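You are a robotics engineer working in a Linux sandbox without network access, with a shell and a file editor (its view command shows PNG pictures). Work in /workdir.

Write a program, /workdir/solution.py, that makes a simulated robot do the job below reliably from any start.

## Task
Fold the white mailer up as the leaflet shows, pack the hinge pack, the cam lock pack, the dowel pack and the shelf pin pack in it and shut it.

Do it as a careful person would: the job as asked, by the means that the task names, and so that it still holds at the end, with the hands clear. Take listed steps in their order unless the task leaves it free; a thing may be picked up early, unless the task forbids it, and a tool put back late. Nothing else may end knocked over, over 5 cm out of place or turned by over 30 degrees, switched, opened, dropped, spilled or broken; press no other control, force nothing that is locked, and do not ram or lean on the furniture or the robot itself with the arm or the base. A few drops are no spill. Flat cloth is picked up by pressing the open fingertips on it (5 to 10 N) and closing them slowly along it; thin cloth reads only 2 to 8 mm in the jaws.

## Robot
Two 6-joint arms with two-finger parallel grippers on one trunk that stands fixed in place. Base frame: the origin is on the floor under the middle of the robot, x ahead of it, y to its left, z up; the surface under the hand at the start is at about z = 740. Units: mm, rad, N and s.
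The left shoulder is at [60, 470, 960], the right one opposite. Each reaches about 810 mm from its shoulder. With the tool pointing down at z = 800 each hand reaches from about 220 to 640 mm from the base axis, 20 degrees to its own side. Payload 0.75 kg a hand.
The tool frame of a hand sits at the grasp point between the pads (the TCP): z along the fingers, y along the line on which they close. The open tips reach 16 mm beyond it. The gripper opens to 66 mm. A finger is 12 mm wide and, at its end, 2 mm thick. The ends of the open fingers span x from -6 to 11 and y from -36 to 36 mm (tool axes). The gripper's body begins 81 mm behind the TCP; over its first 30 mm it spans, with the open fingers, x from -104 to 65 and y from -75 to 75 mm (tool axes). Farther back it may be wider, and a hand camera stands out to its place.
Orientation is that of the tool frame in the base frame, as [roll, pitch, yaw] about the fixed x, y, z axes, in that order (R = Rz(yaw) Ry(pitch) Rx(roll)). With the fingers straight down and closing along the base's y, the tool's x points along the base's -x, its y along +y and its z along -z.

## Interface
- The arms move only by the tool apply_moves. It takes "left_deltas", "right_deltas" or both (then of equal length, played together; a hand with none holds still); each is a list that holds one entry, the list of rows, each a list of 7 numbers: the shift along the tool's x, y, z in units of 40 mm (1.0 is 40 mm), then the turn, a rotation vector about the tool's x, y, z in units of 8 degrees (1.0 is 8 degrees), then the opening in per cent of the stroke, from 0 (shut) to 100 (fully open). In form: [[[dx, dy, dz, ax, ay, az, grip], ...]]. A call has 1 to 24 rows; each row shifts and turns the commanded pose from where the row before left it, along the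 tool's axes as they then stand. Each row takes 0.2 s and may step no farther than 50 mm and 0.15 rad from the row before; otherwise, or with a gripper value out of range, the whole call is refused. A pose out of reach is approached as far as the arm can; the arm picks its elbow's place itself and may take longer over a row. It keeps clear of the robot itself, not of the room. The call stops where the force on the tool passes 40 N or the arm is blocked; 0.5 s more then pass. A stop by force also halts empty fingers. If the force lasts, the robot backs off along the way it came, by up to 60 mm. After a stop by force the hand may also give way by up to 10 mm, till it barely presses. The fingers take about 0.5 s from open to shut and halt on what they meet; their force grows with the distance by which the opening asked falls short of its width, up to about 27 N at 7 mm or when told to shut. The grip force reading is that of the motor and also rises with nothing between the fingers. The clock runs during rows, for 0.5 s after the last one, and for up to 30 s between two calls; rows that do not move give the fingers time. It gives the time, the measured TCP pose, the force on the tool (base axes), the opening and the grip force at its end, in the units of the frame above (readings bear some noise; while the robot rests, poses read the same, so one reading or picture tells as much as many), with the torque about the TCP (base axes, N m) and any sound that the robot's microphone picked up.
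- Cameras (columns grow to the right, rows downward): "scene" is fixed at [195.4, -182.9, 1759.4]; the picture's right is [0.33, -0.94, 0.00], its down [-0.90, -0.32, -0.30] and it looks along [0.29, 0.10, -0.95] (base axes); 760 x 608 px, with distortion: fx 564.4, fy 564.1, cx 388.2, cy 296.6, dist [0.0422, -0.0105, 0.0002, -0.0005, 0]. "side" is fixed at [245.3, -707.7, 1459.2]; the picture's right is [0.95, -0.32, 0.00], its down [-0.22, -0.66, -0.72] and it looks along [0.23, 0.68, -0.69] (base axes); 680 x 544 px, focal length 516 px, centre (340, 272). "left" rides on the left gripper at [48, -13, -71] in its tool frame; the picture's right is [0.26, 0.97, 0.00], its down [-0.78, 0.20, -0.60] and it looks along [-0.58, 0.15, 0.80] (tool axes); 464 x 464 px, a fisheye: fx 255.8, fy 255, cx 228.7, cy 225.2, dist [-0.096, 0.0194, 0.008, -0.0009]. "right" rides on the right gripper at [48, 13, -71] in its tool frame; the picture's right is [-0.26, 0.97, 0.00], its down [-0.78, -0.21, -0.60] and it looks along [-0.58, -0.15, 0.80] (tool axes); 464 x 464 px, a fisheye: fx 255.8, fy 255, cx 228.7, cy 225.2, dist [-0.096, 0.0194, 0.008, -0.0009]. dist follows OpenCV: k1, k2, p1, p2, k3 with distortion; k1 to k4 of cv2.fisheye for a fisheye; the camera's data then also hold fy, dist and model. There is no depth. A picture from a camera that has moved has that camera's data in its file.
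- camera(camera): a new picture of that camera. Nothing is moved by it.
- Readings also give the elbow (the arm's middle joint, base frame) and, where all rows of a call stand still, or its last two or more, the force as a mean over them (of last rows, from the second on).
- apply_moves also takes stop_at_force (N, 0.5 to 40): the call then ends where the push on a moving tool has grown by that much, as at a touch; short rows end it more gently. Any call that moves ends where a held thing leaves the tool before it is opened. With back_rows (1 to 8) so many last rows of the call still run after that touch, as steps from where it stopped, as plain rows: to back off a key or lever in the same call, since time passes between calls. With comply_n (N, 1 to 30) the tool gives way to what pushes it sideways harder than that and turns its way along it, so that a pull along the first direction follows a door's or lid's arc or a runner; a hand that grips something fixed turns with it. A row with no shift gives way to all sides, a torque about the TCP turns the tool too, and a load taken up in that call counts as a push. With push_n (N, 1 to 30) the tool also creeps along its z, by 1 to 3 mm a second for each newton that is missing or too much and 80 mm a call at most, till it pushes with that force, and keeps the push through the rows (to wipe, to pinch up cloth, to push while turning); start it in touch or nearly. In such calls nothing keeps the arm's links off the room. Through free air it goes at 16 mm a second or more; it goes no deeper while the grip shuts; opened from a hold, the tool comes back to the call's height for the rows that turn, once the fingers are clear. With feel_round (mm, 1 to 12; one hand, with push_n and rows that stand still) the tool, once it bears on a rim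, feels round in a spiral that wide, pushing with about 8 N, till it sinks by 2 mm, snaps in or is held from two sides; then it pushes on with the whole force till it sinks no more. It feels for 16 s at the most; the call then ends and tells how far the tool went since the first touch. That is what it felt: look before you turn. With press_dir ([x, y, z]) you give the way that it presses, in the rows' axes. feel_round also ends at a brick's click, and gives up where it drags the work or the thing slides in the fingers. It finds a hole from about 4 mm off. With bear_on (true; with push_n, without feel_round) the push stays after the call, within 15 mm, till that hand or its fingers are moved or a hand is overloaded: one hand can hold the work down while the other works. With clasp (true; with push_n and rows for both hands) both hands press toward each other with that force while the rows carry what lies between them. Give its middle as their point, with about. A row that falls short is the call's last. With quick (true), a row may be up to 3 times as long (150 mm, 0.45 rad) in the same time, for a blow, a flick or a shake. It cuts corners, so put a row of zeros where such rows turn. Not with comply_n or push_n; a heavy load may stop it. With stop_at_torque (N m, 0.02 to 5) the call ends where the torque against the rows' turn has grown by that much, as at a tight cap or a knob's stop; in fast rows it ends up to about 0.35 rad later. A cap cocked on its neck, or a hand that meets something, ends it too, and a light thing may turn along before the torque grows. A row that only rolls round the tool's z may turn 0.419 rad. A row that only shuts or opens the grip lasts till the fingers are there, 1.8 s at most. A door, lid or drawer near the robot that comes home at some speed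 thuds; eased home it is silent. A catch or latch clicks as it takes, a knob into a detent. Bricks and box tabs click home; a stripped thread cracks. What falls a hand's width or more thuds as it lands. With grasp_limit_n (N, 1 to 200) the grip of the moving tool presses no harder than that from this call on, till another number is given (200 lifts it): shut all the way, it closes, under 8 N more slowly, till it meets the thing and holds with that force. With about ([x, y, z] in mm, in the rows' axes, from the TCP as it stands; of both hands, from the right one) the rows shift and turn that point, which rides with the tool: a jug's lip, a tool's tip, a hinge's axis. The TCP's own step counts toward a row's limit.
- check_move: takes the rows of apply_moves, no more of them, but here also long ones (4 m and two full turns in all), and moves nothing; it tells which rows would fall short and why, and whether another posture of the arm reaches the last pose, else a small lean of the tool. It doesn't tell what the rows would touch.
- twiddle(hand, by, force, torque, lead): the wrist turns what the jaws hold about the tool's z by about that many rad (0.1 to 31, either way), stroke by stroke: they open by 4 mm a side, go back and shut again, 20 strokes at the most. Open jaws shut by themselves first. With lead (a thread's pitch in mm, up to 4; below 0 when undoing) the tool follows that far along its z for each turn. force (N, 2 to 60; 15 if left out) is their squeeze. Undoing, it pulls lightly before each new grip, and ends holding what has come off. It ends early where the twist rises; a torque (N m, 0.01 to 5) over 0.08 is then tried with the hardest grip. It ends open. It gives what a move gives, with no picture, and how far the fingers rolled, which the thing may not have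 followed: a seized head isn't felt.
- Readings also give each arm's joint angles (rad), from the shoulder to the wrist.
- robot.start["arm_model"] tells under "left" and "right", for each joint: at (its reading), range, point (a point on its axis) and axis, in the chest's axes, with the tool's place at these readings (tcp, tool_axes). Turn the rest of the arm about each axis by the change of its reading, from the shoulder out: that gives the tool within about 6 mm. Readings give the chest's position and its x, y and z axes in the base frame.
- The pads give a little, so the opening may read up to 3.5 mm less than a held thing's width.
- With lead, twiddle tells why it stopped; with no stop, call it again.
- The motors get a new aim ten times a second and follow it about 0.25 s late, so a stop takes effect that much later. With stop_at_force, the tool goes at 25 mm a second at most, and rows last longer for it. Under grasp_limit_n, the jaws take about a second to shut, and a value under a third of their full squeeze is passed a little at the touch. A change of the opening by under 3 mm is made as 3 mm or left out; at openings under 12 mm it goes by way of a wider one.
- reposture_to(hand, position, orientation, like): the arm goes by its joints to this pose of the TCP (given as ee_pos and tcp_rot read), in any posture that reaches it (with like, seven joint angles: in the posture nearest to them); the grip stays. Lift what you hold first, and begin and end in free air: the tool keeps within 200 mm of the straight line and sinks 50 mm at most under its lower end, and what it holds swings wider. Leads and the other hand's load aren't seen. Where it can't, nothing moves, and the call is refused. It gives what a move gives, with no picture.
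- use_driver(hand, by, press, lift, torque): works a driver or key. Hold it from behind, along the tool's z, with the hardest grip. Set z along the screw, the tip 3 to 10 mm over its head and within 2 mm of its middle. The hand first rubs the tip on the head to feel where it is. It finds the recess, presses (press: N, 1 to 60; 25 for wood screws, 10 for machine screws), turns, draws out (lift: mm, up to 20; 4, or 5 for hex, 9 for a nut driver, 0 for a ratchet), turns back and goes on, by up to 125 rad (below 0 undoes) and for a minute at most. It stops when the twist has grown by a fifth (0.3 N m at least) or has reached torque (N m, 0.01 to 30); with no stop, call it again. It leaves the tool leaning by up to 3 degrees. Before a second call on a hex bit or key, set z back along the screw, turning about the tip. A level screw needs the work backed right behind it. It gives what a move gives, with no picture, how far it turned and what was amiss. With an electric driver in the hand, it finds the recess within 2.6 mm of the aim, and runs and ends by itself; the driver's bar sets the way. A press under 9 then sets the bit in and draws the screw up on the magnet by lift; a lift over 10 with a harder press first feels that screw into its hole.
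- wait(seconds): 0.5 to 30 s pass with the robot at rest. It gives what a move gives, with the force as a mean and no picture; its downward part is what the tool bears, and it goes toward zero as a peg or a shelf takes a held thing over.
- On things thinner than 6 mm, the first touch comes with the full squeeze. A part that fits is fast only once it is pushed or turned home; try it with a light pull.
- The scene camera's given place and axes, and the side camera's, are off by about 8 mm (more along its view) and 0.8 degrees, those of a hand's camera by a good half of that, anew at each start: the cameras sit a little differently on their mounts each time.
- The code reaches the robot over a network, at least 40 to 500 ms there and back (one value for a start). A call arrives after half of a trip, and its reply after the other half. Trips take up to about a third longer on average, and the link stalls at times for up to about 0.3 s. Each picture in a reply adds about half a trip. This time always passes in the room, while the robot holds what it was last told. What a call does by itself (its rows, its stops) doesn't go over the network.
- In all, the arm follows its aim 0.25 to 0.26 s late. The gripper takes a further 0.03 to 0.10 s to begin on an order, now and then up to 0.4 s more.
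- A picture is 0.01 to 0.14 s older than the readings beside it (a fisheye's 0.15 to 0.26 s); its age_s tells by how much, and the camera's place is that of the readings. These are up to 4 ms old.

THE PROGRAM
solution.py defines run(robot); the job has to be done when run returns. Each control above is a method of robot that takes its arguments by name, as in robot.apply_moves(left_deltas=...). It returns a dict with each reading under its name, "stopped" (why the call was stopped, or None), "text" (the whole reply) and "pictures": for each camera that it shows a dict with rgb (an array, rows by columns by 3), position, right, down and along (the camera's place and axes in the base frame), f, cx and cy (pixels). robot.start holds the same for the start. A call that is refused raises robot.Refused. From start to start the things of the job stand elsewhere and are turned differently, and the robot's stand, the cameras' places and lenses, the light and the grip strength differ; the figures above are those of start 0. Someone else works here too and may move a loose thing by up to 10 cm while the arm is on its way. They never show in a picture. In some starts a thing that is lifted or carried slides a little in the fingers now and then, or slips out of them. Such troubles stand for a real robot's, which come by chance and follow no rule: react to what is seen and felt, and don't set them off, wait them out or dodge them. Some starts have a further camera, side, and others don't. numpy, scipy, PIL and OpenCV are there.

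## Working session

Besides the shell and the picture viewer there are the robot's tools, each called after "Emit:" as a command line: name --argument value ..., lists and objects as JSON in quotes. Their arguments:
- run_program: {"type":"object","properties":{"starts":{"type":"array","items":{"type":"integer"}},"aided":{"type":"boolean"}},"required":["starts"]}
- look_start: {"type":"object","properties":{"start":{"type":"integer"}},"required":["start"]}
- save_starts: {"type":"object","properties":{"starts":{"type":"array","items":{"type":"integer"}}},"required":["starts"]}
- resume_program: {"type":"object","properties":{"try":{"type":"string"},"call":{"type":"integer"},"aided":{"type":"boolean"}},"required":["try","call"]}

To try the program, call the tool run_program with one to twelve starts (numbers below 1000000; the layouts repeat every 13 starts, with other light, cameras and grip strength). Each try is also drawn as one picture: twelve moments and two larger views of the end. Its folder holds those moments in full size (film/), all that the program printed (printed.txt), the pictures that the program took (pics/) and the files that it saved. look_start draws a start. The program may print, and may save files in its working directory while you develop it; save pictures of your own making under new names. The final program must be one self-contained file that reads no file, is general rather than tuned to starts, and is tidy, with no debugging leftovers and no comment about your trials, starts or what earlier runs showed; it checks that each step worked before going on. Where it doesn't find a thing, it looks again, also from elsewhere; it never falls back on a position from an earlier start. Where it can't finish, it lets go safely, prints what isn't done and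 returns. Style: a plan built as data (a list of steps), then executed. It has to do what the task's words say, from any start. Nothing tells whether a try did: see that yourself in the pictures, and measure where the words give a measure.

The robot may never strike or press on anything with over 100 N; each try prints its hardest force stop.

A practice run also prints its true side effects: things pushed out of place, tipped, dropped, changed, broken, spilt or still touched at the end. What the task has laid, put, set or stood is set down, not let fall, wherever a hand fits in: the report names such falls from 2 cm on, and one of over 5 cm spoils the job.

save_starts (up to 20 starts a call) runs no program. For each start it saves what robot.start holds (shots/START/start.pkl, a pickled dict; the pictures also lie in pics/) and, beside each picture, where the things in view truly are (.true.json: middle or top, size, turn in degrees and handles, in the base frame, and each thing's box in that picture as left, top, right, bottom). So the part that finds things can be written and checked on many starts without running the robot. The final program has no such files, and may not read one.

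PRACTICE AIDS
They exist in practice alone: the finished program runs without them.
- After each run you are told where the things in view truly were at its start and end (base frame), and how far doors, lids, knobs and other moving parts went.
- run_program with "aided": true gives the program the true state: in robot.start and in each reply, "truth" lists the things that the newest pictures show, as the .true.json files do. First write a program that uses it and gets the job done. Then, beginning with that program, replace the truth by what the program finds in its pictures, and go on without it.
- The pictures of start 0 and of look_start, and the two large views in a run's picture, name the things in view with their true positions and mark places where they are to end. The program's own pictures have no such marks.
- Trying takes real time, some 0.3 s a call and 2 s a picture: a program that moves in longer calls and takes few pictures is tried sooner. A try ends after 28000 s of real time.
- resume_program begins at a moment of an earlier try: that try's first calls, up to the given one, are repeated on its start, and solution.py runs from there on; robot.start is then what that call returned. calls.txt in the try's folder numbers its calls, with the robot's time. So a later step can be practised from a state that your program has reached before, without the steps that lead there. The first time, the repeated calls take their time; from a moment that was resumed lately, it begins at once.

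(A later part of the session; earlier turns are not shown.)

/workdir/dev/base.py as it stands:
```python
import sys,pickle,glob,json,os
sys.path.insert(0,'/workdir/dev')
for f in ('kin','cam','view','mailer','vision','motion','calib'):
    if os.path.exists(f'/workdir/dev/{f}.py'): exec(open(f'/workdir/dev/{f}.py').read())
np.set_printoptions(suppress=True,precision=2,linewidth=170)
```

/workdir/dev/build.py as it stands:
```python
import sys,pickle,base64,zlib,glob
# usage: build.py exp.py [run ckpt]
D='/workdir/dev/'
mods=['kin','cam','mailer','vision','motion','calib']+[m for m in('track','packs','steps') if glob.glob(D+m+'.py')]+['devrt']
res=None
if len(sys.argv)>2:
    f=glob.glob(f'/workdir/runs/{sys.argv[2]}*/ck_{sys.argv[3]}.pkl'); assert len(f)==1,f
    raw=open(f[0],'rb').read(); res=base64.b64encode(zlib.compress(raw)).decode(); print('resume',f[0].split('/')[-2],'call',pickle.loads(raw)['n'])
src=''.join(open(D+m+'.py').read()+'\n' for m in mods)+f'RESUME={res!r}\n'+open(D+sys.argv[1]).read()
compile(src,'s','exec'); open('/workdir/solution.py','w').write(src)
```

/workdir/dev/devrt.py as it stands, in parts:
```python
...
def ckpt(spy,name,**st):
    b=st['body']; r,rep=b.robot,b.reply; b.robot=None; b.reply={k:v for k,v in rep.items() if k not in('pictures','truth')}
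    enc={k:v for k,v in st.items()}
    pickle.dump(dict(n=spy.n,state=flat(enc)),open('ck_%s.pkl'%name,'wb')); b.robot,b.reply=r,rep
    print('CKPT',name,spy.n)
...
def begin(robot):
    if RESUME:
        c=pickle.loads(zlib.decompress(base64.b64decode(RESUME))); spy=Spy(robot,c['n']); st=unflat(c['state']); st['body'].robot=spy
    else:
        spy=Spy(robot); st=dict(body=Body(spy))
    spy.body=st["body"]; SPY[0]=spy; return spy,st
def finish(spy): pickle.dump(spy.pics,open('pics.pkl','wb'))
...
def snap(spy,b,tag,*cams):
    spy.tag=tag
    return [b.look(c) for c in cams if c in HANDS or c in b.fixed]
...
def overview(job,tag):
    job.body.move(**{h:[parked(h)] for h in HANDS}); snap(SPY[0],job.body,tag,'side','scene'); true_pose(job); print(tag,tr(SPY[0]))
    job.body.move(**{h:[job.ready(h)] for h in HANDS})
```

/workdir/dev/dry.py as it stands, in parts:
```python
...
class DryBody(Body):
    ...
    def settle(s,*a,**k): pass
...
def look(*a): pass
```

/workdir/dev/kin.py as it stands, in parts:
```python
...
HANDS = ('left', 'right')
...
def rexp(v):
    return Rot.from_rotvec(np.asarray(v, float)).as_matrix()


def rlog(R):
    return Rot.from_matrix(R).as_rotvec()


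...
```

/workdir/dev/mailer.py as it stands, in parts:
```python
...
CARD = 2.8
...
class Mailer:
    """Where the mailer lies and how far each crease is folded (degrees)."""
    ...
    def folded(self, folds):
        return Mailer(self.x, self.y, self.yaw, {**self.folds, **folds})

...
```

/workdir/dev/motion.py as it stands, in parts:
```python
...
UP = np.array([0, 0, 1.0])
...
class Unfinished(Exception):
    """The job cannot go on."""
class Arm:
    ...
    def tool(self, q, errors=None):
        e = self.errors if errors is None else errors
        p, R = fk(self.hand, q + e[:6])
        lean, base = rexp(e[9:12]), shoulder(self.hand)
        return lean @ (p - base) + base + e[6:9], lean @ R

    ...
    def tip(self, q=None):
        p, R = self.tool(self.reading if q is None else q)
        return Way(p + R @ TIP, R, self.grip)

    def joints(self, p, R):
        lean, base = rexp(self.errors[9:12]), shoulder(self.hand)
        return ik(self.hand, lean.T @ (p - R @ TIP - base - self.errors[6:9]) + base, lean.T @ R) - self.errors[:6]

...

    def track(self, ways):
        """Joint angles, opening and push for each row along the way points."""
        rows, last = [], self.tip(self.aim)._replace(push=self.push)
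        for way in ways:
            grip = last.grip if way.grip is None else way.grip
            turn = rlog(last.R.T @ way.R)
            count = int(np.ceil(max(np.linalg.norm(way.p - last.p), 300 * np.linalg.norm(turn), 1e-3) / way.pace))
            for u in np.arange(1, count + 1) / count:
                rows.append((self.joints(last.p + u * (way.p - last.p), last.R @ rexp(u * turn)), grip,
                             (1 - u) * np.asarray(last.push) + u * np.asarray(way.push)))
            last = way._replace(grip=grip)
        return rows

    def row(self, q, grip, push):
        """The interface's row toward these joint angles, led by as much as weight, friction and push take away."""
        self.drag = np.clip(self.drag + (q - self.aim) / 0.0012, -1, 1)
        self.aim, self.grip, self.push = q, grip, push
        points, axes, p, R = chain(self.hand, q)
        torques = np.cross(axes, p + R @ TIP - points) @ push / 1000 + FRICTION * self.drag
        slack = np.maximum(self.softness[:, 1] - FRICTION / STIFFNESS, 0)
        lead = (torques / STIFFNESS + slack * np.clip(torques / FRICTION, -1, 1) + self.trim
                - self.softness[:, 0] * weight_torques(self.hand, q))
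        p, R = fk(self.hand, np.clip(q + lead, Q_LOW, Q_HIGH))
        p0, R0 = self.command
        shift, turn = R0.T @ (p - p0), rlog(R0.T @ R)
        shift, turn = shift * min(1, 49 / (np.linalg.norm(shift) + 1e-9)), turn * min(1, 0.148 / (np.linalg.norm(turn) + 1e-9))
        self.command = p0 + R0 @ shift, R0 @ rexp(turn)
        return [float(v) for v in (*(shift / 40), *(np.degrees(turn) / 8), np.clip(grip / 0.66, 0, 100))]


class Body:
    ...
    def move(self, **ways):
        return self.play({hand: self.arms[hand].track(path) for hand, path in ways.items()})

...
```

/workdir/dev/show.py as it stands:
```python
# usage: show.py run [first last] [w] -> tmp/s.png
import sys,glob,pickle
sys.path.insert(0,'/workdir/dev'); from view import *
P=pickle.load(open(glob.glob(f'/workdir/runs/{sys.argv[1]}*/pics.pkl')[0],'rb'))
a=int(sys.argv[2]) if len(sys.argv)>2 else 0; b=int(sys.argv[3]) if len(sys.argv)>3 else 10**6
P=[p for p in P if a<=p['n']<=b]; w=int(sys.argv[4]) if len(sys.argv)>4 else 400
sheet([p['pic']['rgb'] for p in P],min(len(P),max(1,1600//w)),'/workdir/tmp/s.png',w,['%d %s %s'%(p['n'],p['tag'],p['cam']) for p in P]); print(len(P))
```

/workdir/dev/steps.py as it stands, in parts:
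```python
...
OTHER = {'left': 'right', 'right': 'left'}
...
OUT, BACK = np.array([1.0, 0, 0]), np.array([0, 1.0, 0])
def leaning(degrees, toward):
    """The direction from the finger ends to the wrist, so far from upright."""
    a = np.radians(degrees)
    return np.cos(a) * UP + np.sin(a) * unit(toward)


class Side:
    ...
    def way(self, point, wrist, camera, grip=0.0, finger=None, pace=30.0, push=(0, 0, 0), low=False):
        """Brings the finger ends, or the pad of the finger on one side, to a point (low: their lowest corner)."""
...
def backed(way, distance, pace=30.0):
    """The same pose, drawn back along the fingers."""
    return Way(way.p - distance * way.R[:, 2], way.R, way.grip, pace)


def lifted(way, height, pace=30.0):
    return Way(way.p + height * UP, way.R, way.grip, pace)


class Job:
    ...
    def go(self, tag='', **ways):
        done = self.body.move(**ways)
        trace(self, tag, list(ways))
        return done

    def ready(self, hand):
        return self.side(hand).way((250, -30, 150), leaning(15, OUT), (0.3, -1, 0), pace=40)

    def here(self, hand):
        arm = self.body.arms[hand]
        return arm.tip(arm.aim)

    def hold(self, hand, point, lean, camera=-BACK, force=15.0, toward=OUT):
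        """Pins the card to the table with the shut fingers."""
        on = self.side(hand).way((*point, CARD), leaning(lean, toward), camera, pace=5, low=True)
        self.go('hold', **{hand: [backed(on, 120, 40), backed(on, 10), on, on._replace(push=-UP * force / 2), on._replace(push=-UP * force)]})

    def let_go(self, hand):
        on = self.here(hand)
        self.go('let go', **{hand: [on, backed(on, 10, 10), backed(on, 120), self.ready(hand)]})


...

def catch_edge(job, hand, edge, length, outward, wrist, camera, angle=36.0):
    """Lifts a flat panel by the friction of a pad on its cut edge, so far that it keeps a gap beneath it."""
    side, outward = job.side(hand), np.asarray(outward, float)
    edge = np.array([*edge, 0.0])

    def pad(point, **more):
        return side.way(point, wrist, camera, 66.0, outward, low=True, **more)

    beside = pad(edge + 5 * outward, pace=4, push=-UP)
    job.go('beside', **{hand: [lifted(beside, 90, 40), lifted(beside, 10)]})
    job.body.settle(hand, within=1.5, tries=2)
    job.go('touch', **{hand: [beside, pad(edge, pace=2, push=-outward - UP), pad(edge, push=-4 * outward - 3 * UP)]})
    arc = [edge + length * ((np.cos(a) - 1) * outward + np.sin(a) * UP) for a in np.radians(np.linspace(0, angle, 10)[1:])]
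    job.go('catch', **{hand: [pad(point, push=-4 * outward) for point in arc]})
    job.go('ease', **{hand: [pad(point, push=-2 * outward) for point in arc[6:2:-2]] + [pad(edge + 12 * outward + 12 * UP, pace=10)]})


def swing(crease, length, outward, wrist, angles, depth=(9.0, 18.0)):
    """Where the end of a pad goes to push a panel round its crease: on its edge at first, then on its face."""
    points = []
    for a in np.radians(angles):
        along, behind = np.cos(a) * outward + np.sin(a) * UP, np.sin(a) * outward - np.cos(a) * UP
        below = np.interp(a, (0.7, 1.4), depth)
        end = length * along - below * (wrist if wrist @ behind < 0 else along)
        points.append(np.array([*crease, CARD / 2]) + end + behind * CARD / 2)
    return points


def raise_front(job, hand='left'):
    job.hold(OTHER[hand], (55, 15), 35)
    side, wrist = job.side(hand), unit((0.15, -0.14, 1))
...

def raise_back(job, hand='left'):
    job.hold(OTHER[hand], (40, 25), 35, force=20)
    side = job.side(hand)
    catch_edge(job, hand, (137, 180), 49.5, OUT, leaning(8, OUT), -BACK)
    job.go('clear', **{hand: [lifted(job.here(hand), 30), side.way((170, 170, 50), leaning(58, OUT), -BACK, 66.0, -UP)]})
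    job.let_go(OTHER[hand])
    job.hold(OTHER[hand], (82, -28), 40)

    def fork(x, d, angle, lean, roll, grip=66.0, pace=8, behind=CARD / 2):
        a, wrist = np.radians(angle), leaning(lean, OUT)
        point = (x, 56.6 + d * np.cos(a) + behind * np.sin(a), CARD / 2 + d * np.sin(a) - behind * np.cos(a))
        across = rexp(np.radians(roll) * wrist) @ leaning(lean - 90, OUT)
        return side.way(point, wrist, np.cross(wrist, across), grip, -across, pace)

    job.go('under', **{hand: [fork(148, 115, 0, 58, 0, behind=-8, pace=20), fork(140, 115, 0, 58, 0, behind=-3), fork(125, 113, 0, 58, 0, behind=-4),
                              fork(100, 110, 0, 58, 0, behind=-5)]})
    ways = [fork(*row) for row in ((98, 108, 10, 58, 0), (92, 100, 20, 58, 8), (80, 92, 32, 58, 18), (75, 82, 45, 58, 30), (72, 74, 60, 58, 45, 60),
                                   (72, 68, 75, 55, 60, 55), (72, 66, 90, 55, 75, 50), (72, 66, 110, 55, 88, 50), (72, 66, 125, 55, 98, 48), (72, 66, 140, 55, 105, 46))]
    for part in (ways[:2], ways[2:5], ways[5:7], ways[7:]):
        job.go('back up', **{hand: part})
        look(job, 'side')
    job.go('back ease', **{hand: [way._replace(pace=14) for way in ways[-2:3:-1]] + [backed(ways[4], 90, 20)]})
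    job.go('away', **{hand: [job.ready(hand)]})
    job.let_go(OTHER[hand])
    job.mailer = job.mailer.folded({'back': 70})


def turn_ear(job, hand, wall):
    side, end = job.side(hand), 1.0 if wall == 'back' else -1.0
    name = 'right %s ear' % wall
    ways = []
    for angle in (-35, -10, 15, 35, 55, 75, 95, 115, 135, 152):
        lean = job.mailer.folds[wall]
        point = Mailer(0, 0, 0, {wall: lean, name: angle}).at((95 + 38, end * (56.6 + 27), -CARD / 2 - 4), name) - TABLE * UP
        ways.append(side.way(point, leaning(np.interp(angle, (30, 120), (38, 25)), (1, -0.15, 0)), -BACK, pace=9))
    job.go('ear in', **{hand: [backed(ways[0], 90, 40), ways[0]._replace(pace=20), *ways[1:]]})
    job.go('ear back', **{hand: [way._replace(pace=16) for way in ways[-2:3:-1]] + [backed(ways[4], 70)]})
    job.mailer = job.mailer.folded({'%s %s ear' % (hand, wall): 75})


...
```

Emit:
run_program --starts '[0]' --aided true

```text
start 0: the program ran to its end; ended at 135 s after 69 calls; force stops 0; side effects: none; picture: runs/014_start0/film.png
truly, at the start (base frame, mm): white mailer middle [339.0, -84.0, 741.0], turned -121.0 degrees; hinge pack middle [683.0, 164.0, 751.0], turned 13.0 degrees; white mailer inside top [342.0, -86.0, 743.0], turned -121.0 degrees; cam lock pack middle [479.0, 331.0, 749.0], turned 121.0 degrees; dowel pack middle [385.0, -405.0, 749.0], turned -13.0 degrees; shelf pin pack middle [567.0, -364.0, 748.0], turned 8.0 degrees; white mailer left front ear middle [329.0, 62.0, 741.0], turned to -0.0 degrees (shut 90.0, open 0.0); white mailer left outer wall middle [406.0, 25.0, 741.0], turned to -0.0 degrees (shut 90.0, open 0.0); white mailer left wall top middle [423.0, 53.0, 741.0], turned to 0.0 degrees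 (shut 90.0, open 0.0); white mailer left inner wall middle [440.0, 81.0, 741.0], turned to 0.0 degrees (shut 90.0, open 0.0); white mailer front wall middle [266.0, -39.0, 741.0], turned to 0.0 degrees (shut 90.0, open 0.0); white mailer right back ear middle [348.0, -231.0, 741.0], turned to 0.0 degrees (shut 90.0, open 0.0); white mailer left back ear middle [474.0, -26.0, 741.0], turned to 0.0 degrees (shut 90.0, open 0.0); white mailer right outer wall middle [272.0, -193.0, 741.0], turned to -0.0 degrees (shut 90.0, open 0.0); white mailer right lid wing middle [428.0, -266.0, 741.0], turned to 0.0 degrees (shut 90.0, open 0.0); white mailer back wall middle [412.0, -129.0, 741.0], turned to -0.0 degrees (shut 90.0, open 0.0)
truly, at the end (base frame, mm): white mailer middle [344.0, 0.0, 742.0], turned -95.0 degrees; hinge pack middle [683.0, 164.0, 751.0], turned 13.0 degrees; white mailer inside top [348.0, 0.0, 743.0], turned -95.0 degrees; cam lock pack middle [479.0, 331.0, 749.0], turned 121.0 degrees; dowel pack middle [385.0, -405.0, 749.0], turned -13.0 degrees; shelf pin pack middle [567.0, -364.0, 748.0], turned 8.0 degrees; white mailer right inner wall middle [327.0, -192.0, 742.0], turned to -0.0 degrees (shut 90.0, open 0.0); white mailer left inner wall middle [362.0, 193.0, 742.0], turned to 0.1 degrees (shut 90.0, open 0.0); white mailer right wall top middle [330.0, -160.0, 742.0], turned to 0.4 degrees (shut 90.0, open 0.0); white mailer left wall top middle [359.0, 160.0, 742.0], turned to 0.1 degrees (shut 90.0, open 0.0); white mailer right outer wall middle [333.0, -127.0, 742.0], turned to 0.2 degrees (shut 90.0, open 0.0); white mailer left outer wall middle [356.0, 128.0, 742.0], turned to 0.0 degrees (shut 90.0, open 0.0); white mailer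 right front ear middle [249.0, -111.0, 742.0], turned to 0.1 degrees (shut 90.0, open 0.0); white mailer left front ear middle [271.0, 127.0, 742.0], turned to 0.1 degrees (shut 90.0, open 0.0); white mailer right back ear middle [418.0, -127.0, 742.0], turned to 0.2 degrees (shut 90.0, open 0.0); white mailer left back ear middle [440.0, 112.0, 742.0], turned to 0.1 degrees (shut 90.0, open 0.0)
truly, parts that move: white mailer left front ear turns from 90 (shut) to 0 (open) degrees: -0 at the start, -0 to 0.1 on the way, 0.1 at the end; white mailer left outer wall turns from 90 (shut) to 0 (open) degrees: -0 at the start, -0 to 0.1 on the way, 0 at the end; white mailer left wall top turns from 90 (shut) to 0 (open) degrees: 0 at the start, 0 to 0.2 on the way, 0.1 at the end; white mailer left inner wall turns from 90 (shut) to 0 (open) degrees: 0 at the start, 0 to 0.1 on the way, 0.1 at the end; white mailer front wall turns from 90 (shut) to 0 (open) degrees: 0 at the start, 0 to 0.2 on the way, 0.2 at the end; white mailer right back ear turns from 90 (shut) to 0 (open) degrees: 0 at the start, 0 to 0.2 on the way, 0.2 at the end; white mailer left back ear turns from 90 (shut) to 0 (open) degrees: 0 at the start, 0 to 0.1 on the way, 0.1 at the end; white mailer right outer wall turns from 90 (shut) to 0 (open) degrees: -0 at the start, -0 to 0.2 on the way, 0.2 at the end
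alibration [0.1 0.1 1.5 2.4 3.4 0.7 1.6 1.2 1.9 1.5 0.8 1.  1.5 0.7 1.5 1.6 0.8 0.8 0.7 0.8]
338.5363044233548 -85.05394102528551 -121.55189200907864 M[339.0, -84.0, 741.0] -121.0 t0 
CKPT cal 34
35 over | l [-110.1   15.3   15.2] e[-0.1  0.3  1.4] F[0.1 0.6 1.3] o0 | r [111.5  14.4  12.7] e[ 1.5 -0.6 -1.1] F[0.6 0.2 1.8] o0  M[339.0, -84.0, 741.0] -121.0 t0 
36 slide | l [-174.6  -87.5    2.3] e[-0.8  2.3 -1.5] F[1.4 6.7 5.5] o0 | r [20.3 25.8  2.1] e[ 6.6  0.4 -1.7] F[10.4  0.1 14.3] o0  M[343.0, -3.0, 741.0] -95.0 t0 
37 off | l [-456.2 -335.4  246.9] e[-0.1  1.6  1.9] F[ 0.6  0.7 -2.6] o66 | r [361.6 165.5 246.3] e[-0.3  0.2  1.3] F[ 0.4 -0.2 -1.7] o66  M[343.0, -1.0, 742.0] -95.0 t0 
slid M[343.0, -1.0, 742.0] -95.0 t0 
CKPT slid 41
42 hold | r [41.3 25.3  1.9] e[ 1.3  0.3 -2.1] F[ 2.5  0.2 25.7] o0  M[343.0, -1.0, 741.0] -95.0 t0 
43 beside | l [-109.8  182.1   15.6] e[-0.5  2.1  0.7] F[0.5 1.8 2.5] o66  M[343.0, -1.0, 741.0] -95.0 t0 
46 touch | l [-102.3  178.1    4.7] e[ 2.  -1.9 -0.2] F[-1.   6.7  7.8] o66  M[343.0, -1.0, 741.0] -95.0 t0 
47 catch | l [-72.1 167.8  40.5] e[ 22.8 -12.2   6.6] F[-7.3 -9.6  0.7] o66  M[344.0, -1.0, 741.0] -95.0 t0 
48 ease | l [-115.8  178.2   15.3] e[ 0.5 -1.8 -1.6] F[ 6.8 10.8 -3.5] o66  M[344.0, -1.0, 741.0] -95.0 t0 
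49 clear | l [-152.4  170.3   78.5] e[0.2 0.3 0.5] F[-0.5  1.5  1.5] o66  M[344.0, -1.0, 741.0] -95.0 t0 
50 let go | r [247.9 -30.6 149.5] e[-2.1 -0.6 -0.5] F[-3.1  3.5 -1.1] o0  M[344.0, -1.0, 741.0] -95.0 t0 
51 hold | r [ 83.9 -27.1   2.7] e[ 1.9  0.9 -1.4] F[ 1.1 -0.1 18.4] o0  M[344.0, -1.0, 741.0] -95.0 t0 
52 under | l [-82.9 167.   35.5] e[-0.4  0.4  1.1] F[-3.  -6.8  1.8] o66  M[344.0, 0.0, 741.0] -95.0 t0 
53 back up | l [-75.5 146.6  61.3] e[-0.8  0.1 -0.7] F[ 3.3  8.  -3.3] o66  M[344.0, 0.0, 741.0] -95.0 t0 
56 back up | l [-62.7  74.   83. ] e[-1.9  0.4  0.2] F[ 2.1  4.7 -2.4] o60  M[344.0, 0.0, 741.0] -95.0 t0 
58 back up | l [-70.   34.7  73.6] e[-1.7  0.9  0.9] F[ 2.4  4.1 -2.4] o50  M[344.0, 0.0, 741.0] -95.0 t0 
60 back up | l [-78.1 -16.4  39.3] e[-2.7 -1.1 -0.7] F[1.  1.  2.1] o47  M[344.0, 0.0, 741.0] -95.0 t0 
63 back ease | l [-137.    73.3  132.6] e[ 0.  -0.3  2.1] F[ 2.6  5.5 -1.8] o60  M[344.0, 0.0, 741.0] -95.0 t0 
64 away | l [-250.4  -29.7  152. ] e[-0.4  0.3  2. ] F[ 0.8  4.8 -0.4] o0  M[344.0, 0.0, 741.0] -95.0 t0 
65 let go | r [248.8 -27.9 151.1] e[-1.2  2.1  1.1] F[ 0.8 -0.9 -3.1] o0  M[344.0, 0.0, 742.0] -95.0 t0 
back M[344.0, 0.0, 742.0] -95.0 t0 
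CKPT back 69
```

```bash
cd /workdir && python3 dev/show.py 014 38 100 530; grep -h "carry\|free\| in \|down" runs/01[0-2]*/printed.txt | head -30
```

```text
8
39 down | l [-153.2   78.1   -0.2] e[-0.2 -1.9 -1.2] F[-1.7 -2.9  1.9] o0  M[330.0, 42.0, 742.0] -86.0 t0 
40 in | l [-139.4   75.3    3.5] e[ 9.1 -4.7  3. ] F[-1.7 -3.2  1.4] o0  M[330.0, 42.0, 742.0] -86.0 t0 
41 carry 10 | l [-138.3   76.7   12.4] e[ 9.5 -3.3  2.4] F[-0.7  0.1 -3.4] o0  M[330.0, 42.0, 742.0] -86.0 t0 
42 carry 20 | l [-136.9   76.9   18.8] e[ 8.6 -3.1 -0.3] F[ 0.2  2.  -3.2] o0  M[330.0, 42.0, 742.0] -86.0 t0 
43 carry 35 | l [-134.    72.6   23. ] e[ 5.2 -7.4 -8.5] F[-0.8 -0.1 -3.2] o0  M[330.0, 42.0, 742.0] -86.0 t0 
44 carry 50 | l [-128.2   71.2   28.9] e[  1.8  -8.8 -13. ] F[-0.1 -0.6 -2.5] o0  M[330.0, 42.0, 742.0] -86.0 t0 
45 carry 65 | l [-122.9   68.1   32.4] e[ -4.6 -11.9 -17.2] F[-1.2 -0.  -3. ] o0  M[330.0, 42.0, 742.0] -86.0 t0 
47 free | l [-126.7   77.9   61.4] e[-1.5 -2.1 -3.2] F[ 2.4  2.  -2.8] o0  M[330.0, 42.0, 742.0] -86.0 t0 
39 down | l [-120.7   81.3    3.6] e[-1.4 -0.7 -1. ] F[-0.9 -0.5  2.4] o66  M[330.0, 42.0, 742.0] -86.0 t0 
40 in | l [-114.1   81.9    4.3] e[ 0.3 -0.1 -0.3] F[-9.2 -3.5  2.7] o66  M[330.0, 42.0, 742.0] -86.0 t0 
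41 in | l [-113.8   82.2    4.6] e[ 0.6  0.2 -0. ] F[-6.  -0.1 -2.2] o66  M[330.0, 42.0, 742.0] -86.0 t0 
42 carry 10 | l [-113.1   82.4   10.8] e[ 0.7  0.4 -2.8] F[-4.6  0.8 -3.6] o66  M[330.0, 42.0, 742.0] -86.0 t0 lbe=7
43 carry 20 | l [-112.3   82.6   18.7] e[-0.6  0.6 -3.7] F[-4.2  0.6 -3.2] o66  M[330.0, 42.0, 742.0] -86.0 t0 lbe=16
44 carry 35 | l [-110.    82.5   24.9] e[-4.3  0.5 -9.8] F[-4.7  1.3 -3.1] o66  M[330.0, 42.0, 742.0] -86.0 t0 lbe=23
45 carry 50 | l [-94.3  75.6  35.6] e[ 2.5 -6.4 -9.3] F[-1.8  0.5 -1.7] o66  M[330.0, 42.0, 742.0] -86.0 t0 lbe=5
46 carry 65 | l [-87.4  74.9  41.8] e[ -1.8  -7.1 -10.8] F[-2.1 -0.9 -0.7] o66  M[330.0, 42.0, 742.0] -86.0 t0 lbe=5
48 free | l [-93.   80.1  67.9] e[-0.5 -1.9 -1.2] F[ 4.2  3.2 -2.5] o66  M[330.0, 42.0, 742.0] -86.0 t0 lbe=5
39 down | l [-119.9   81.3    4.2] e[-0.6 -0.7 -0.4] F[0.2 0.1 1.4] o66  M[330.0, 42.0, 742.0] -86.0 t0 
40 in | l [-114.    81.1    4.2] e[ 0.3 -0.9 -0.3] F[-7.6 -2.7  3. ] o66  M[330.0, 42.0, 742.0] -86.0 t0 
41 carry 15 | l [-112.6   81.4   15.9] e[ 0.3 -0.6 -2.2] F[-4.  -0.2 -2.7] o66  M[330.0, 42.0, 742.0] -86.0 t0 lbe=13
42 carry 25 | l [-110.4   81.6   24.7] e[-0.4 -0.4 -2. ] F[-4.4  0.8 -3.2] o66  M[330.0, 42.0, 742.0] -86.0 t0 lbe=23
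43 carry 35 | l [-104.5   81.9   35.5] e[ 1.2 -0.1  0.9] F[-5.5 -0.9 -1.3] o66  M[330.0, 42.0, 742.0] -86.0 t0 lbe=36
44 free | l [-124.2   81.1   25.8] e[-0.5 -0.9 -1.8] F[ 4.7  4.1 -2.7] o66  M[330.0, 42.0, 742.0] -86.0 t0 lbe=13
47 free | l [-132.9   80.9   30. ] e[-1.5  0.9 -1.5] F[ 2.6  3.4 -3.3] o66  M[330.0, 42.0, 742.0] -86.0 t0 lbe=19
50 free | l [-132.2   79.4   30.1] e[-0.7 -0.6 -1.4] F[ 1.6  4.1 -3. ] o66  M[330.0, 42.0, 742.0] -86.0 t0 lbe=32
53 free | l [-132.7   79.5   30.3] e[-1.2 -0.5 -1.2] F[ 2.5  4.  -2.4] o66  M[330.0, 42.0, 742.0] -86.0 t0 lbe=44
57 free | l [-132.5   79.8   30.6] e[-1.1 -0.2 -0.9] F[ 2.6  4.5 -2.4] o66  M[330.0, 42.0, 742.0] -86.0 t0 lbe=60
61 free | l [-133.3   79.3   30.7] e[-1.9 -0.7 -0.8] F[ 2.4  3.4 -2.7] o66  M[330.0, 42.0, 742.0] -86.0 t0 lbe=75
65 free | l [-132.8   79.4   30.9] e[-1.4 -0.6 -0.6] F[ 3.6  4.2 -2.3] o66  M[330.0, 42.0, 742.0] -86.0 t0 lbe=75
```

View /workdir/tmp/s.png

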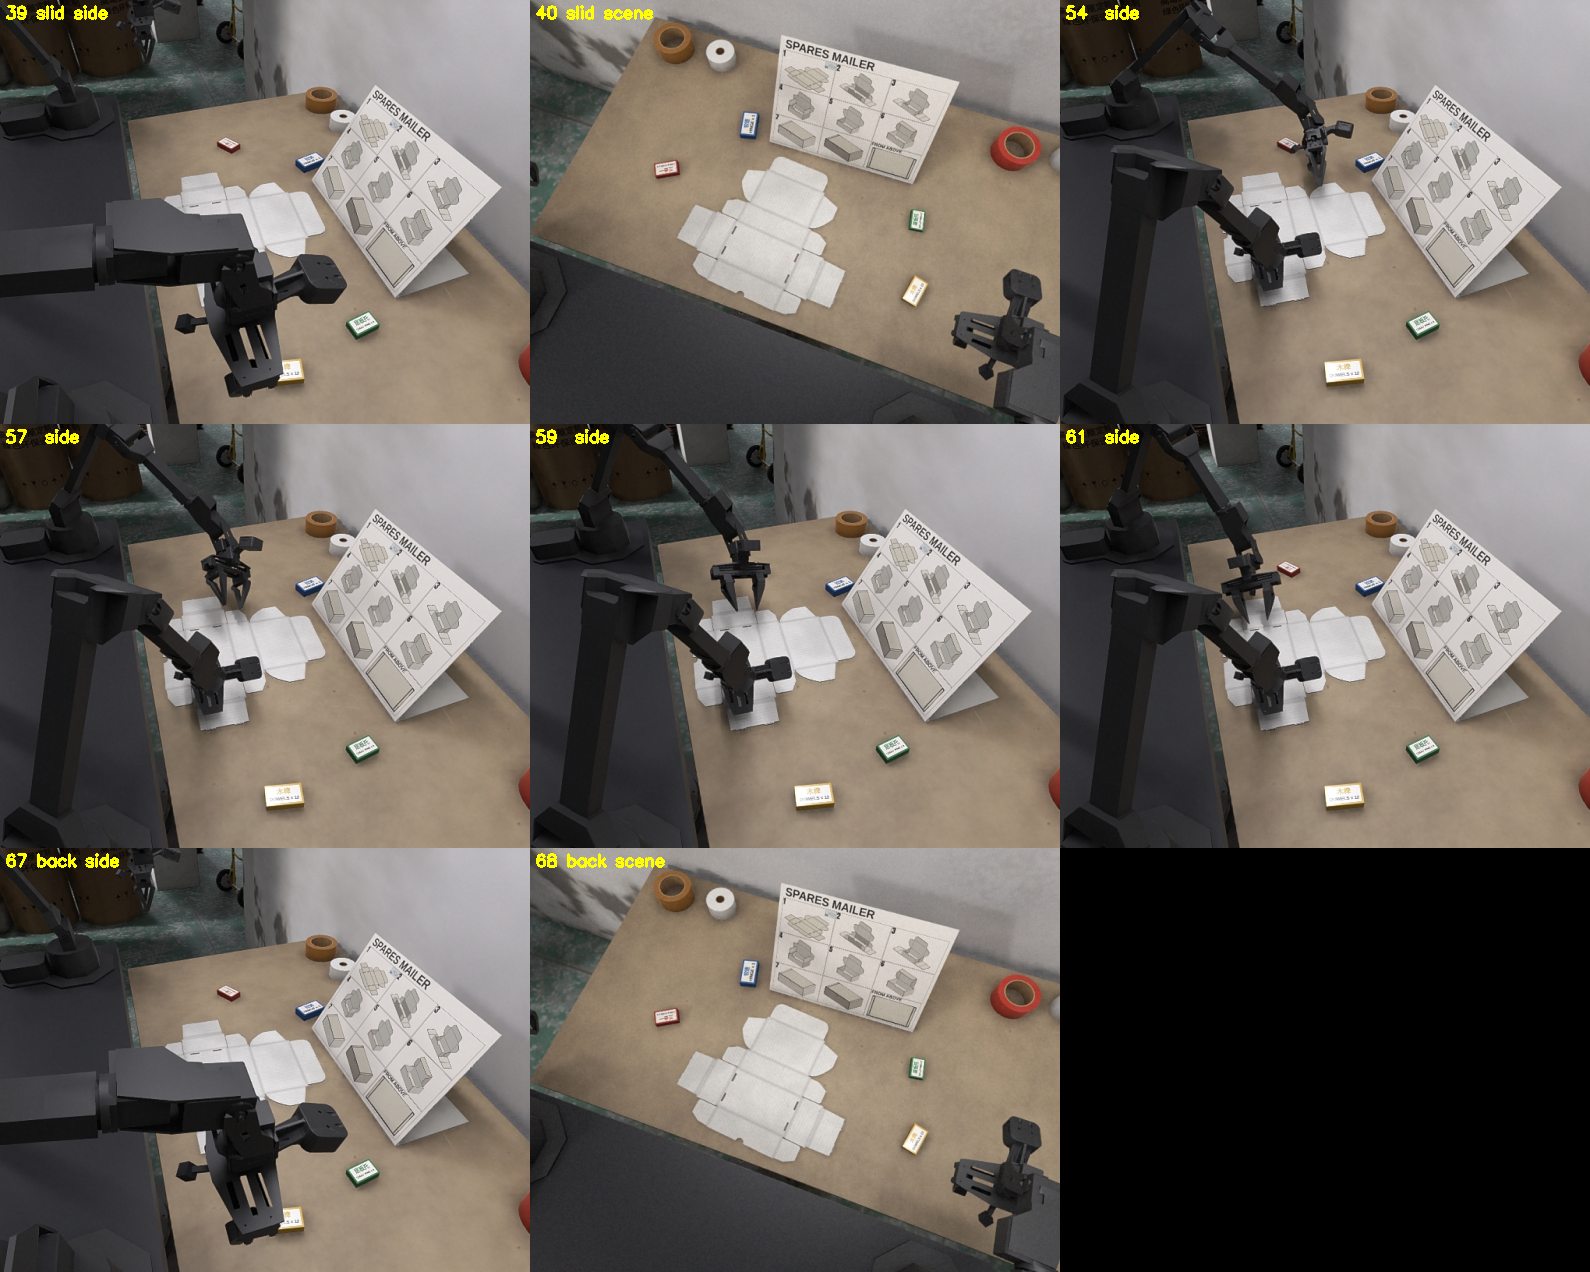

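```bash
cd /workdir/dev && python3 - <<'E'
s=open('steps.py').read()
a=s.index('def catch_edge'); b=s.index('def swing')
s=s[:a]+'''def catch_edge(job, hand, edge, length, outward, wrist, camera, angle=36.0):
    """Lifts a flat panel by the friction of a pad on its cut edge, so far that it keeps a gap beneath it."""
    side, outward, arm = job.side(hand), np.asarray(outward, float), job.body.arms[hand]
    edge = np.array([*edge, 0.0])

    def pad(point, **more):
        return side.way(point, wrist, camera, 66.0, outward, low=True, **more)

    def overrun():
        return (arm.tip(arm.aim).p - arm.tip().p) @ side.axes @ outward

    for gap, depth in ((5, 1.5), (8, 2.5), (8, 3.5)):
        beside = pad(edge + gap * outward - depth * UP, pace=3)
        job.go('beside', **{hand: [lifted(beside, 90, 40), lifted(beside, 10)]})
        job.body.settle(hand, within=1.5, tries=2)
        job.go('land', **{hand: [beside, beside]})
        job.go('feel', **{hand: [pad(edge - 7 * outward - depth * UP, pace=2)]})
        job.go('touch', **{hand: [pad(edge - depth / 2 * UP, pace=2, push=-5 * outward - 1.5 * UP)] * 2})
        if overrun() < 6:
            edge = edge - overrun() * outward
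            arc = [edge + length * ((np.cos(a) - 1) * outward + np.sin(a) * UP) for a in np.radians([0, 1.5, 3, *np.linspace(6, angle, 9)])]
            job.go('catch', **{hand: [pad(point, push=-4 * outward) for point in arc]})
            if overrun() < 6:
                job.go('ease', **{hand: [pad(point, push=-2 * outward) for point in arc[9:5:-2]] + [pad(edge + 12 * outward + 12 * UP, pace=10)]})
                return
        job.go('missed', **{hand: [lifted(job.here(hand), 50, 10)]})
    raise Unfinished('a panel could not be lifted off the table')


'''+s[b:]
a=s.index('def raise_back'); b=s.index('def turn_ear(')
s=s[:a]+'''def raise_back(job, hand='left'):
    job.hold(OTHER[hand], (80, -40), 40, BACK, force=22)
    side = job.side(hand)
    catch_edge(job, hand, (147, 82), 52, OUT, leaning(8, OUT), -BACK)

    def fork(x, d, angle, lean, roll, grip=66.0, pace=8, behind=CARD / 2):
        a, wrist = np.radians(angle), leaning(lean, OUT)
        point = (x, 56.6 + d * np.cos(a) + behind * np.sin(a), CARD / 2 + d * np.sin(a) - behind * np.cos(a))
        across = rexp(np.radians(roll) * wrist) @ leaning(lean - 90, OUT)
        return side.way(point, wrist, np.cross(wrist, across), grip, -across, pace)

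    job.go('clear', **{hand: [fork(165, 38, 0, 58, 0, behind=-20, pace=30), fork(152, 38, 0, 58, 0, behind=-5, pace=8)]})
    job.go('under', **{hand: [fork(135, 38, 0, 58, 0, behind=-4), fork(112, 40, 0, 58, 0, behind=-4)]})
    look(job, hand)
    ways = [fork(*row) for row in ((102, 42, 10, 58, 0), (90, 45, 18, 58, 6), (80, 50, 30, 58, 16), (75, 54, 45, 58, 30), (72, 56, 60, 58, 45, 60),
                                   (72, 58, 75, 55, 60, 55), (72, 60, 90, 55, 75, 50), (72, 62, 110, 55, 88, 50), (72, 64, 125, 55, 98, 48), (72, 66, 140, 55, 105, 46))]
    for part in (ways[:2], ways[2:5], ways[5:7], ways[7:8], ways[8:9], ways[9:]):
        job.go('back up', **{hand: part})
        look(job, 'scene')
    job.go('back ease', **{hand: [way._replace(pace=14) for way in ways[-2:3:-1]] + [backed(ways[4], 90, 20)]})
    job.go('away', **{hand: [job.ready(hand)]})
    job.let_go(OTHER[hand])
    job.mailer = job.mailer.folded({'back': 70})


'''+s[b:]
open('steps.py','w').write(s)
s=open('motion.py').read()
open('motion.py','w').write(s)
E
cat > ../tmp/d1.py <<'E'
exec(open('/workdir/dev/dry.py').read())
job=Job(DryBody(),Mailer(343,0,np.radians(-95)))
job.go('rdy',**{h:[job.ready(h)] for h in HANDS})
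raise_back(job)
E
cd ..; python3 tmp/d1.py
```

```text
rdy          l+r rows   7 room 0.83(j4) step 0.11 table 212 plat  94 hands 390 body - fingers -
hold         r rows  31 room -0.02(j5) step 6.10 table  29 plat   1 hands 310 body - fingers -
beside       l rows   8 room 0.45(j1) step 0.19 table  85 plat 113 hands 156 body - fingers -
land         l rows   5 room 0.43(j1) step 0.01 table  75 plat 145 hands 156 body - fingers -
feel         l rows   7 room 0.41(j1) step 0.01 table  75 plat 143 hands 146 body - fingers -
touch        l rows   5 room 0.41(j1) step 0.01 table  75 plat 143 hands 147 body - fingers -
catch        l rows  12 room 0.42(j1) step 0.01 table  76 plat 145 hands 143 body - fingers -
ease         l rows   4 room 0.45(j1) step 0.03 table  88 plat 157 hands 146 body - fingers -
clear        l rows  12 room 0.42(j1) step 0.17 table  20 plat 145 hands 174 body - fingers -
under        l rows   6 room 0.39(j1) step 0.02 table  19 plat 143 hands 197 body - fingers -
back up      l rows   6 room 0.38(j1) step 0.02 table  20 plat 139 hands 175 body - fingers -
back up      l rows  27 room 0.40(j1) step 0.03 table  27 plat 135 hands 148 body - fingers -
back up      l rows  21 room 0.52(j1) step 0.03 table  53 plat 129 hands 148 body - fingers -
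back up      l rows   9 room 0.60(j1) step 0.04 table  53 plat 111 hands 156 body - fingers -
back up      l rows   7 room 0.46(j5) step 0.04 table  42 plat  92 hands 159 body - fingers -
back up      l rows   5 room 0.25(j5) step 0.04 table  28 plat  78 hands 158 body - fingers -
back ease    l rows  29 room 0.32(j5) step 0.07 table  33 plat  83 hands 147 body - fingers -
away         l rows   7 room 0.78(j4) step 0.23 table 118 plat 111 hands 243 body - fingers -
let go       r rows  29 room -0.02(j5) step 6.10 table  29 plat   1 hands 310 body - fingers -
```

```bash
cd /workdir/dev && python3 - <<'E'
s=open('motion.py').read()
a=s.index("    def track(self, ways):"); b=s.index("    def row(self")
s=s[:a]+'''    def track(self, ways):
        """Joint angles, opening and push for each row along the way points. The wrist turns as its joints allow."""
        rows, last = [], self.tip(self.aim)._replace(push=self.push)
        for way in ways:
            grip = last.grip if way.grip is None else way.grip
            q0, q1 = self.joints(last.p, last.R), self.joints(way.p, way.R)
            turn = max(np.linalg.norm(rlog(last.R.T @ way.R)), 0.9 * np.max(np.abs(q1 - q0)[3:]))
            count = int(np.ceil(max(np.linalg.norm(way.p - last.p), 300 * turn, 1e-3) / way.pace))
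            for u in np.arange(1, count + 1) / count:
                rows.append((self.joints(last.p + u * (way.p - last.p), self.tool(q0 + u * (q1 - q0))[1]), grip,
                             (1 - u) * np.asarray(last.push) + u * np.asarray(way.push)))
            last = way._replace(grip=grip)
        return rows

'''+s[b:]
open('motion.py','w').write(s)
E
cd ..; python3 tmp/d1.py | grep -v "back up"
cat > dev/exp10.py <<'E'
def run(robot):
    spy,st=begin(robot); b=st['body']; job=Job(b,st['M'])
    try:
        raise_back(job)
        overview(job,'back'); ckpt(spy,'back',body=b,M=job.mailer)
    finally: finish(spy)
E
cd dev; python3 build.py exp10.py 014 slid
```

```text
rdy          l+r rows   7 room 0.82(j2) step 0.11 table 212 plat  94 hands 390 body - fingers -
hold         r rows  32 room 0.40(j5) step 0.13 table  29 plat   1 hands 310 body - fingers -
beside       l rows   8 room 0.45(j1) step 0.19 table  85 plat 114 hands 156 body - fingers -
land         l rows   5 room 0.43(j1) step 0.01 table  75 plat 145 hands 156 body - fingers -
feel         l rows   7 room 0.41(j1) step 0.01 table  75 plat 143 hands 146 body - fingers -
touch        l rows   5 room 0.41(j1) step 0.01 table  75 plat 143 hands 147 body - fingers -
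catch        l rows  12 room 0.42(j1) step 0.01 table  76 plat 145 hands 143 body - fingers -
ease         l rows   4 room 0.45(j1) step 0.03 table  88 plat 157 hands 146 body - fingers -
clear        l rows  15 room 0.42(j1) step 0.14 table  20 plat 145 hands 172 body - fingers -
under        l rows   6 room 0.39(j1) step 0.02 table  19 plat 143 hands 197 body - fingers -
back ease    l rows  34 room 0.30(j5) step 0.05 table  32 plat  82 hands 147 body - fingers -
away         l rows  10 room 0.73(j1) step 0.15 table 113 plat 112 hands 239 body - fingers -
let go       r rows  30 room 0.40(j5) step 0.13 table  29 plat   1 hands 310 body - fingers -
resume 014_start0 call 41
```

```bash
cd /workdir/dev && sed -i 's/job.hold(OTHER\[hand\], (80, -40), 40, BACK, force=22)/job.hold(OTHER[hand], (80, -30), 40, BACK, force=22)/' steps.py && python3 build.py exp10.py 014 slid
```

```text
resume 014_start0 call 41
```

Emit:
resume_program --try "014_start0" --call 41 --aided true

```text
start 0: the program crashed; ended at 119 s after 22 calls; force stops 0; side effects: sp mailer is still touched; picture: runs/015_start0/film.png
truly, at the start (base frame, mm): white mailer middle [339.0, -84.0, 741.0], turned -121.0 degrees; hinge pack middle [683.0, 164.0, 751.0], turned 13.0 degrees; white mailer inside top [342.0, -86.0, 743.0], turned -121.0 degrees; cam lock pack middle [479.0, 331.0, 749.0], turned 121.0 degrees; dowel pack middle [385.0, -405.0, 749.0], turned -13.0 degrees; shelf pin pack middle [567.0, -364.0, 748.0], turned 8.0 degrees; white mailer left front ear middle [329.0, 62.0, 741.0], turned to -0.0 degrees (shut 90.0, open 0.0); white mailer left outer wall middle [406.0, 25.0, 741.0], turned to -0.0 degrees (shut 90.0, open 0.0); white mailer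 left wall top middle [423.0, 53.0, 741.0], turned to 0.0 degrees (shut 90.0, open 0.0); white mailer left inner wall middle [440.0, 81.0, 741.0], turned to 0.0 degrees (shut 90.0, open 0.0); white mailer front wall middle [266.0, -39.0, 741.0], turned to 0.0 degrees (shut 90.0, open 0.0); white mailer right back ear middle [348.0, -231.0, 741.0], turned to 0.0 degrees (shut 90.0, open 0.0); white mailer left back ear middle [474.0, -26.0, 741.0], turned to 0.0 degrees (shut 90.0, open 0.0); white mailer right outer wall middle [272.0, -193.0, 741.0], turned to -0.0 degrees (shut 90.0, open 0.0); white mailer right lid wing middle [428.0, -266.0, 741.0], turned to 0.0 degrees (shut 90.0, open 0.0); white mailer back wall middle [412.0, -129.0, 741.0], turned to -0.0 degrees (shut 90.0, open 0.0)
truly, at the end (base frame, mm): white mailer middle [346.0, -1.0, 741.0], turned -96.0 degrees; hinge pack middle [683.0, 164.0, 751.0], turned 13.0 degrees; white mailer inside top [350.0, -2.0, 743.0], turned -96.0 degrees; cam lock pack middle [479.0, 331.0, 749.0], turned 121.0 degrees; dowel pack middle [385.0, -405.0, 749.0], turned -13.0 degrees; shelf pin pack middle [567.0, -364.0, 748.0], turned 8.0 degrees; white mailer right outer wall middle [332.0, -128.0, 742.0], turned to 0.0 degrees (shut 90.0, open 0.0); white mailer right front ear middle [249.0, -111.0, 742.0], turned to 0.1 degrees (shut 90.0, open 0.0); white mailer right wall top middle [328.0, -161.0, 742.0], turned to 0.4 degrees (shut 90.0, open 0.0); white mailer left back ear middle [443.0, 109.0, 742.0], turned to -0.0 degrees (shut 90.0, open 0.0); white mailer front wall middle [261.0, 8.0, 742.0], turned to 0.1 degrees (shut 90.0, open 0.0); white mailer right inner wall middle [325.0, -193.0,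 742.0], turned to -0.0 degrees (shut 90.0, open 0.0); white mailer right back ear middle [417.0, -130.0, 742.0], turned to 0.2 degrees (shut 90.0, open 0.0); white mailer left outer wall middle [360.0, 126.0, 742.0], turned to -0.0 degrees (shut 90.0, open 0.0); white mailer left lid wing middle [528.0, 88.0, 742.0], turned to 0.0 degrees (shut 90.0, open 0.0); white mailer left wall top middle [363.0, 159.0, 742.0], turned to 0.2 degrees (shut 90.0, open 0.0)
truly, parts that move: white mailer left front ear turns from 90 (shut) to 0 (open) degrees: -0 at the start, -0 to 0.1 on the way, 0.1 at the end; white mailer left outer wall turns from 90 (shut) to 0 (open) degrees: -0 at the start, -0 to -0 on the way, -0 at the end; white mailer left wall top turns from 90 (shut) to 0 (open) degrees: 0 at the start, 0 to 0.2 on the way, 0.2 at the end; white mailer left inner wall turns from 90 (shut) to 0 (open) degrees: 0 at the start, 0 to 0.1 on the way, 0.1 at the end; white mailer front wall turns from 90 (shut) to 0 (open) degrees: 0 at the start, 0 to 0.2 on the way, 0.1 at the end; white mailer right back ear turns from 90 (shut) to 0 (open) degrees: 0 at the start, 0 to 0.2 on the way, 0.2 at the end; white mailer left back ear turns from 90 (shut) to 0 (open) degrees: 0 at the start, 0 to 0.1 on the way, -0 at the end; white mailer right outer wall turns from 90 (shut) to 0 (open) degrees: -0 at the start, -0 to -0 on the way, 0 at the end
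-120.2   79.7    3.9] e[-0.8 -2.3  0.5] F[-2.3 -3.4  7.3] o66  M[344.0, -1.0, 741.0] -95.0 t0 
48 feel | l [-114.3   86.     3.5] e[-6.9  4.   0.1] F[-7.9 -7.5  5.4] o66  M[344.0, -1.0, 741.0] -95.0 t0 
49 touch | l [-113.1   86.1    4.8] e[1.2 4.1 0.7] F[-0.9  7.2 -2.4] o66  M[344.0, -1.0, 741.0] -95.0 t0 
50 catch | l [-89.   75.1  37.9] e[14.2 -6.9  2.5] F[-0.1 -0.5 -4. ] o66  M[345.0, -1.0, 741.0] -96.0 t0 
51 missed | l [-100.7   79.7   83.6] e[ 2.5 -2.3 -1.9] F[-1.7  0.2 -2.2] o66  M[345.0, -1.0, 741.0] -96.0 t0 
52 beside | l [-120.9   82.2   12.6] e[0.3 0.2 0.3] F[1.3 0.9 1.7] o66  M[345.0, -1.0, 741.0] -96.0 t0 
53 land | l [-120.8   82.3    4.4] e[0.3 0.3 2. ] F[-0.2 -0.1  9.2] o66  M[345.0, -1.0, 741.0] -96.0 t0 
54 feel | l [-114.1   87.5    3.6] e[-8.   5.5  1.3] F[-7.5 -6.8  5.9] o66  M[345.0, -1.0, 741.0] -96.0 t0 
55 touch | l [-112.7   86.6    4.1] e[0.4 4.6 0.4] F[-0.9  8.7 -2.7] o66  M[345.0, -1.0, 741.0] -96.0 t0 
56 catch | l [-89.6  75.5  36.2] e[13.2 -6.5  0.8] F[-0.4  0.2 -3.2] o66  M[345.0, -1.0, 741.0] -96.0 t0 
57 missed | l [-100.    79.5   85.1] e[ 2.8 -2.5 -0.4] F[-1.  -1.4 -2.4] o66  M[345.0, -1.0, 741.0] -96.0 t0 
58 beside | l [-121.4   83.2   11.3] e[-0.7  1.2 -0.1] F[1.  1.4 1.1] o66  M[345.0, -1.0, 741.0] -96.0 t0 
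59 land | l [-121.7   83.3    4.2] e[-1.   1.3  2.9] F[-1.1 -1.4 10.3] o66  M[345.0, -1.0, 741.0] -96.0 t0 
60 feel | l [-115.4   87.9    3.8] e[-9.6  5.9  2.4] F[-9.  -6.7  7.3] o66  M[345.0, -1.0, 741.0] -96.0 t0 
61 touch | l [-112.6   87.8    4.6] e[0.2 5.8 1.5] F[-1.2  8.8 -1.9] o66  M[345.0, -1.0, 741.0] -96.0 t0 
62 catch | l [-88.7  75.5  36.2] e[13.9 -6.5  0.8] F[-0.8  0.7 -3.2] o66  M[346.0, -1.0, 741.0] -96.0 t0 
63 missed | l [-99.2  79.8  84.6] e[ 3.5 -2.2 -0.9] F[ 0.6 -1.  -3.4] o66  M[346.0, -1.0, 741.0] -96.0 t0 
Traceback (most recent call last):
  File "solution.py", line 951, in run
    raise_back(job)
    ~~~~~~~~~~^^^^^
  File "solution.py", line 799, in raise_back
    catch_edge(job, hand, (147, 82), 52, OUT, leaning(8, OUT), -BACK)
    ~~~~~~~~~~^^^^^^^^^^^^^^^^^^^^^^^^^^^^^^^^^^^^^^^^^^^^^^^^^^^^^^^
  File "solution.py", line 770, in catch_edge
    raise Unfinished('a panel could not be lifted off the table')
<run_path>.Unfinished: a panel could not be lifted off the table
```

```bash
cd /workdir/dev && cat > exp11.py <<'E'
def run(robot):
    spy,st=begin(robot); b=st['body']; job=Job(b,st['M'])
    try:
        hand='left'; job.hold('right',(20,82),30,force=20); arm=b.arms[hand]
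        side=job.side(hand); outward=OUT; P='left back ear'
        def st_(tag):
            t=arm.tip(); pad=(t.p-side.origin)@side.axes; e=(t.p-arm.tip(arm.aim).p)@side.axes
            print(' %-6s x%.1f y%.1f z%.1f e%s F%s a%s'%(tag,pad[0]+33*np.cos(ln),pad[1],pad[2]-33*np.sin(ln),e,np.array(b.reply[hand+'_ft_force'])@side.axes,spy.truth.get(P,{}).get('now')))
        for name,lean in (('push',8),('lead',8),('lead',3),('push',3),('lead',15)):
            print(name,lean); ln=np.radians(lean)
            def pad(x,z,**k): return side.way((x,82,z),leaning(lean,OUT),-BACK,66.0,outward,low=True,**k)
            def mv(tag,*w): b.move(left=list(w)); st_(tag)
            b.move(left=[pad(152,60),pad(152,10)])
            if name=='push' and lean==8: snap(spy,b,'pre','left')
            if name=='push':
                mv('down',pad(152,0,pace=4,push=-UP)); mv('in',pad(147,0,pace=2,push=-OUT-UP),pad(147,0,push=-4*OUT-3*UP))
                for z in (0,1.5,3,6,9): mv('up',pad(147,z,push=-4*OUT))
            else:
                mv('down',pad(152,-1,pace=4)); mv('in',pad(139,-1,pace=2))
                for z in (0,1.5,3,6,9): mv('up',pad(139,z))
            snap(spy,b,name,'left')
            b.move(left=[pad(160,12,pace=6),pad(160,30)])
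    finally: finish(spy)
E
python3 build.py exp11.py 014 slid
```

```text
resume 014_start0 call 41
```

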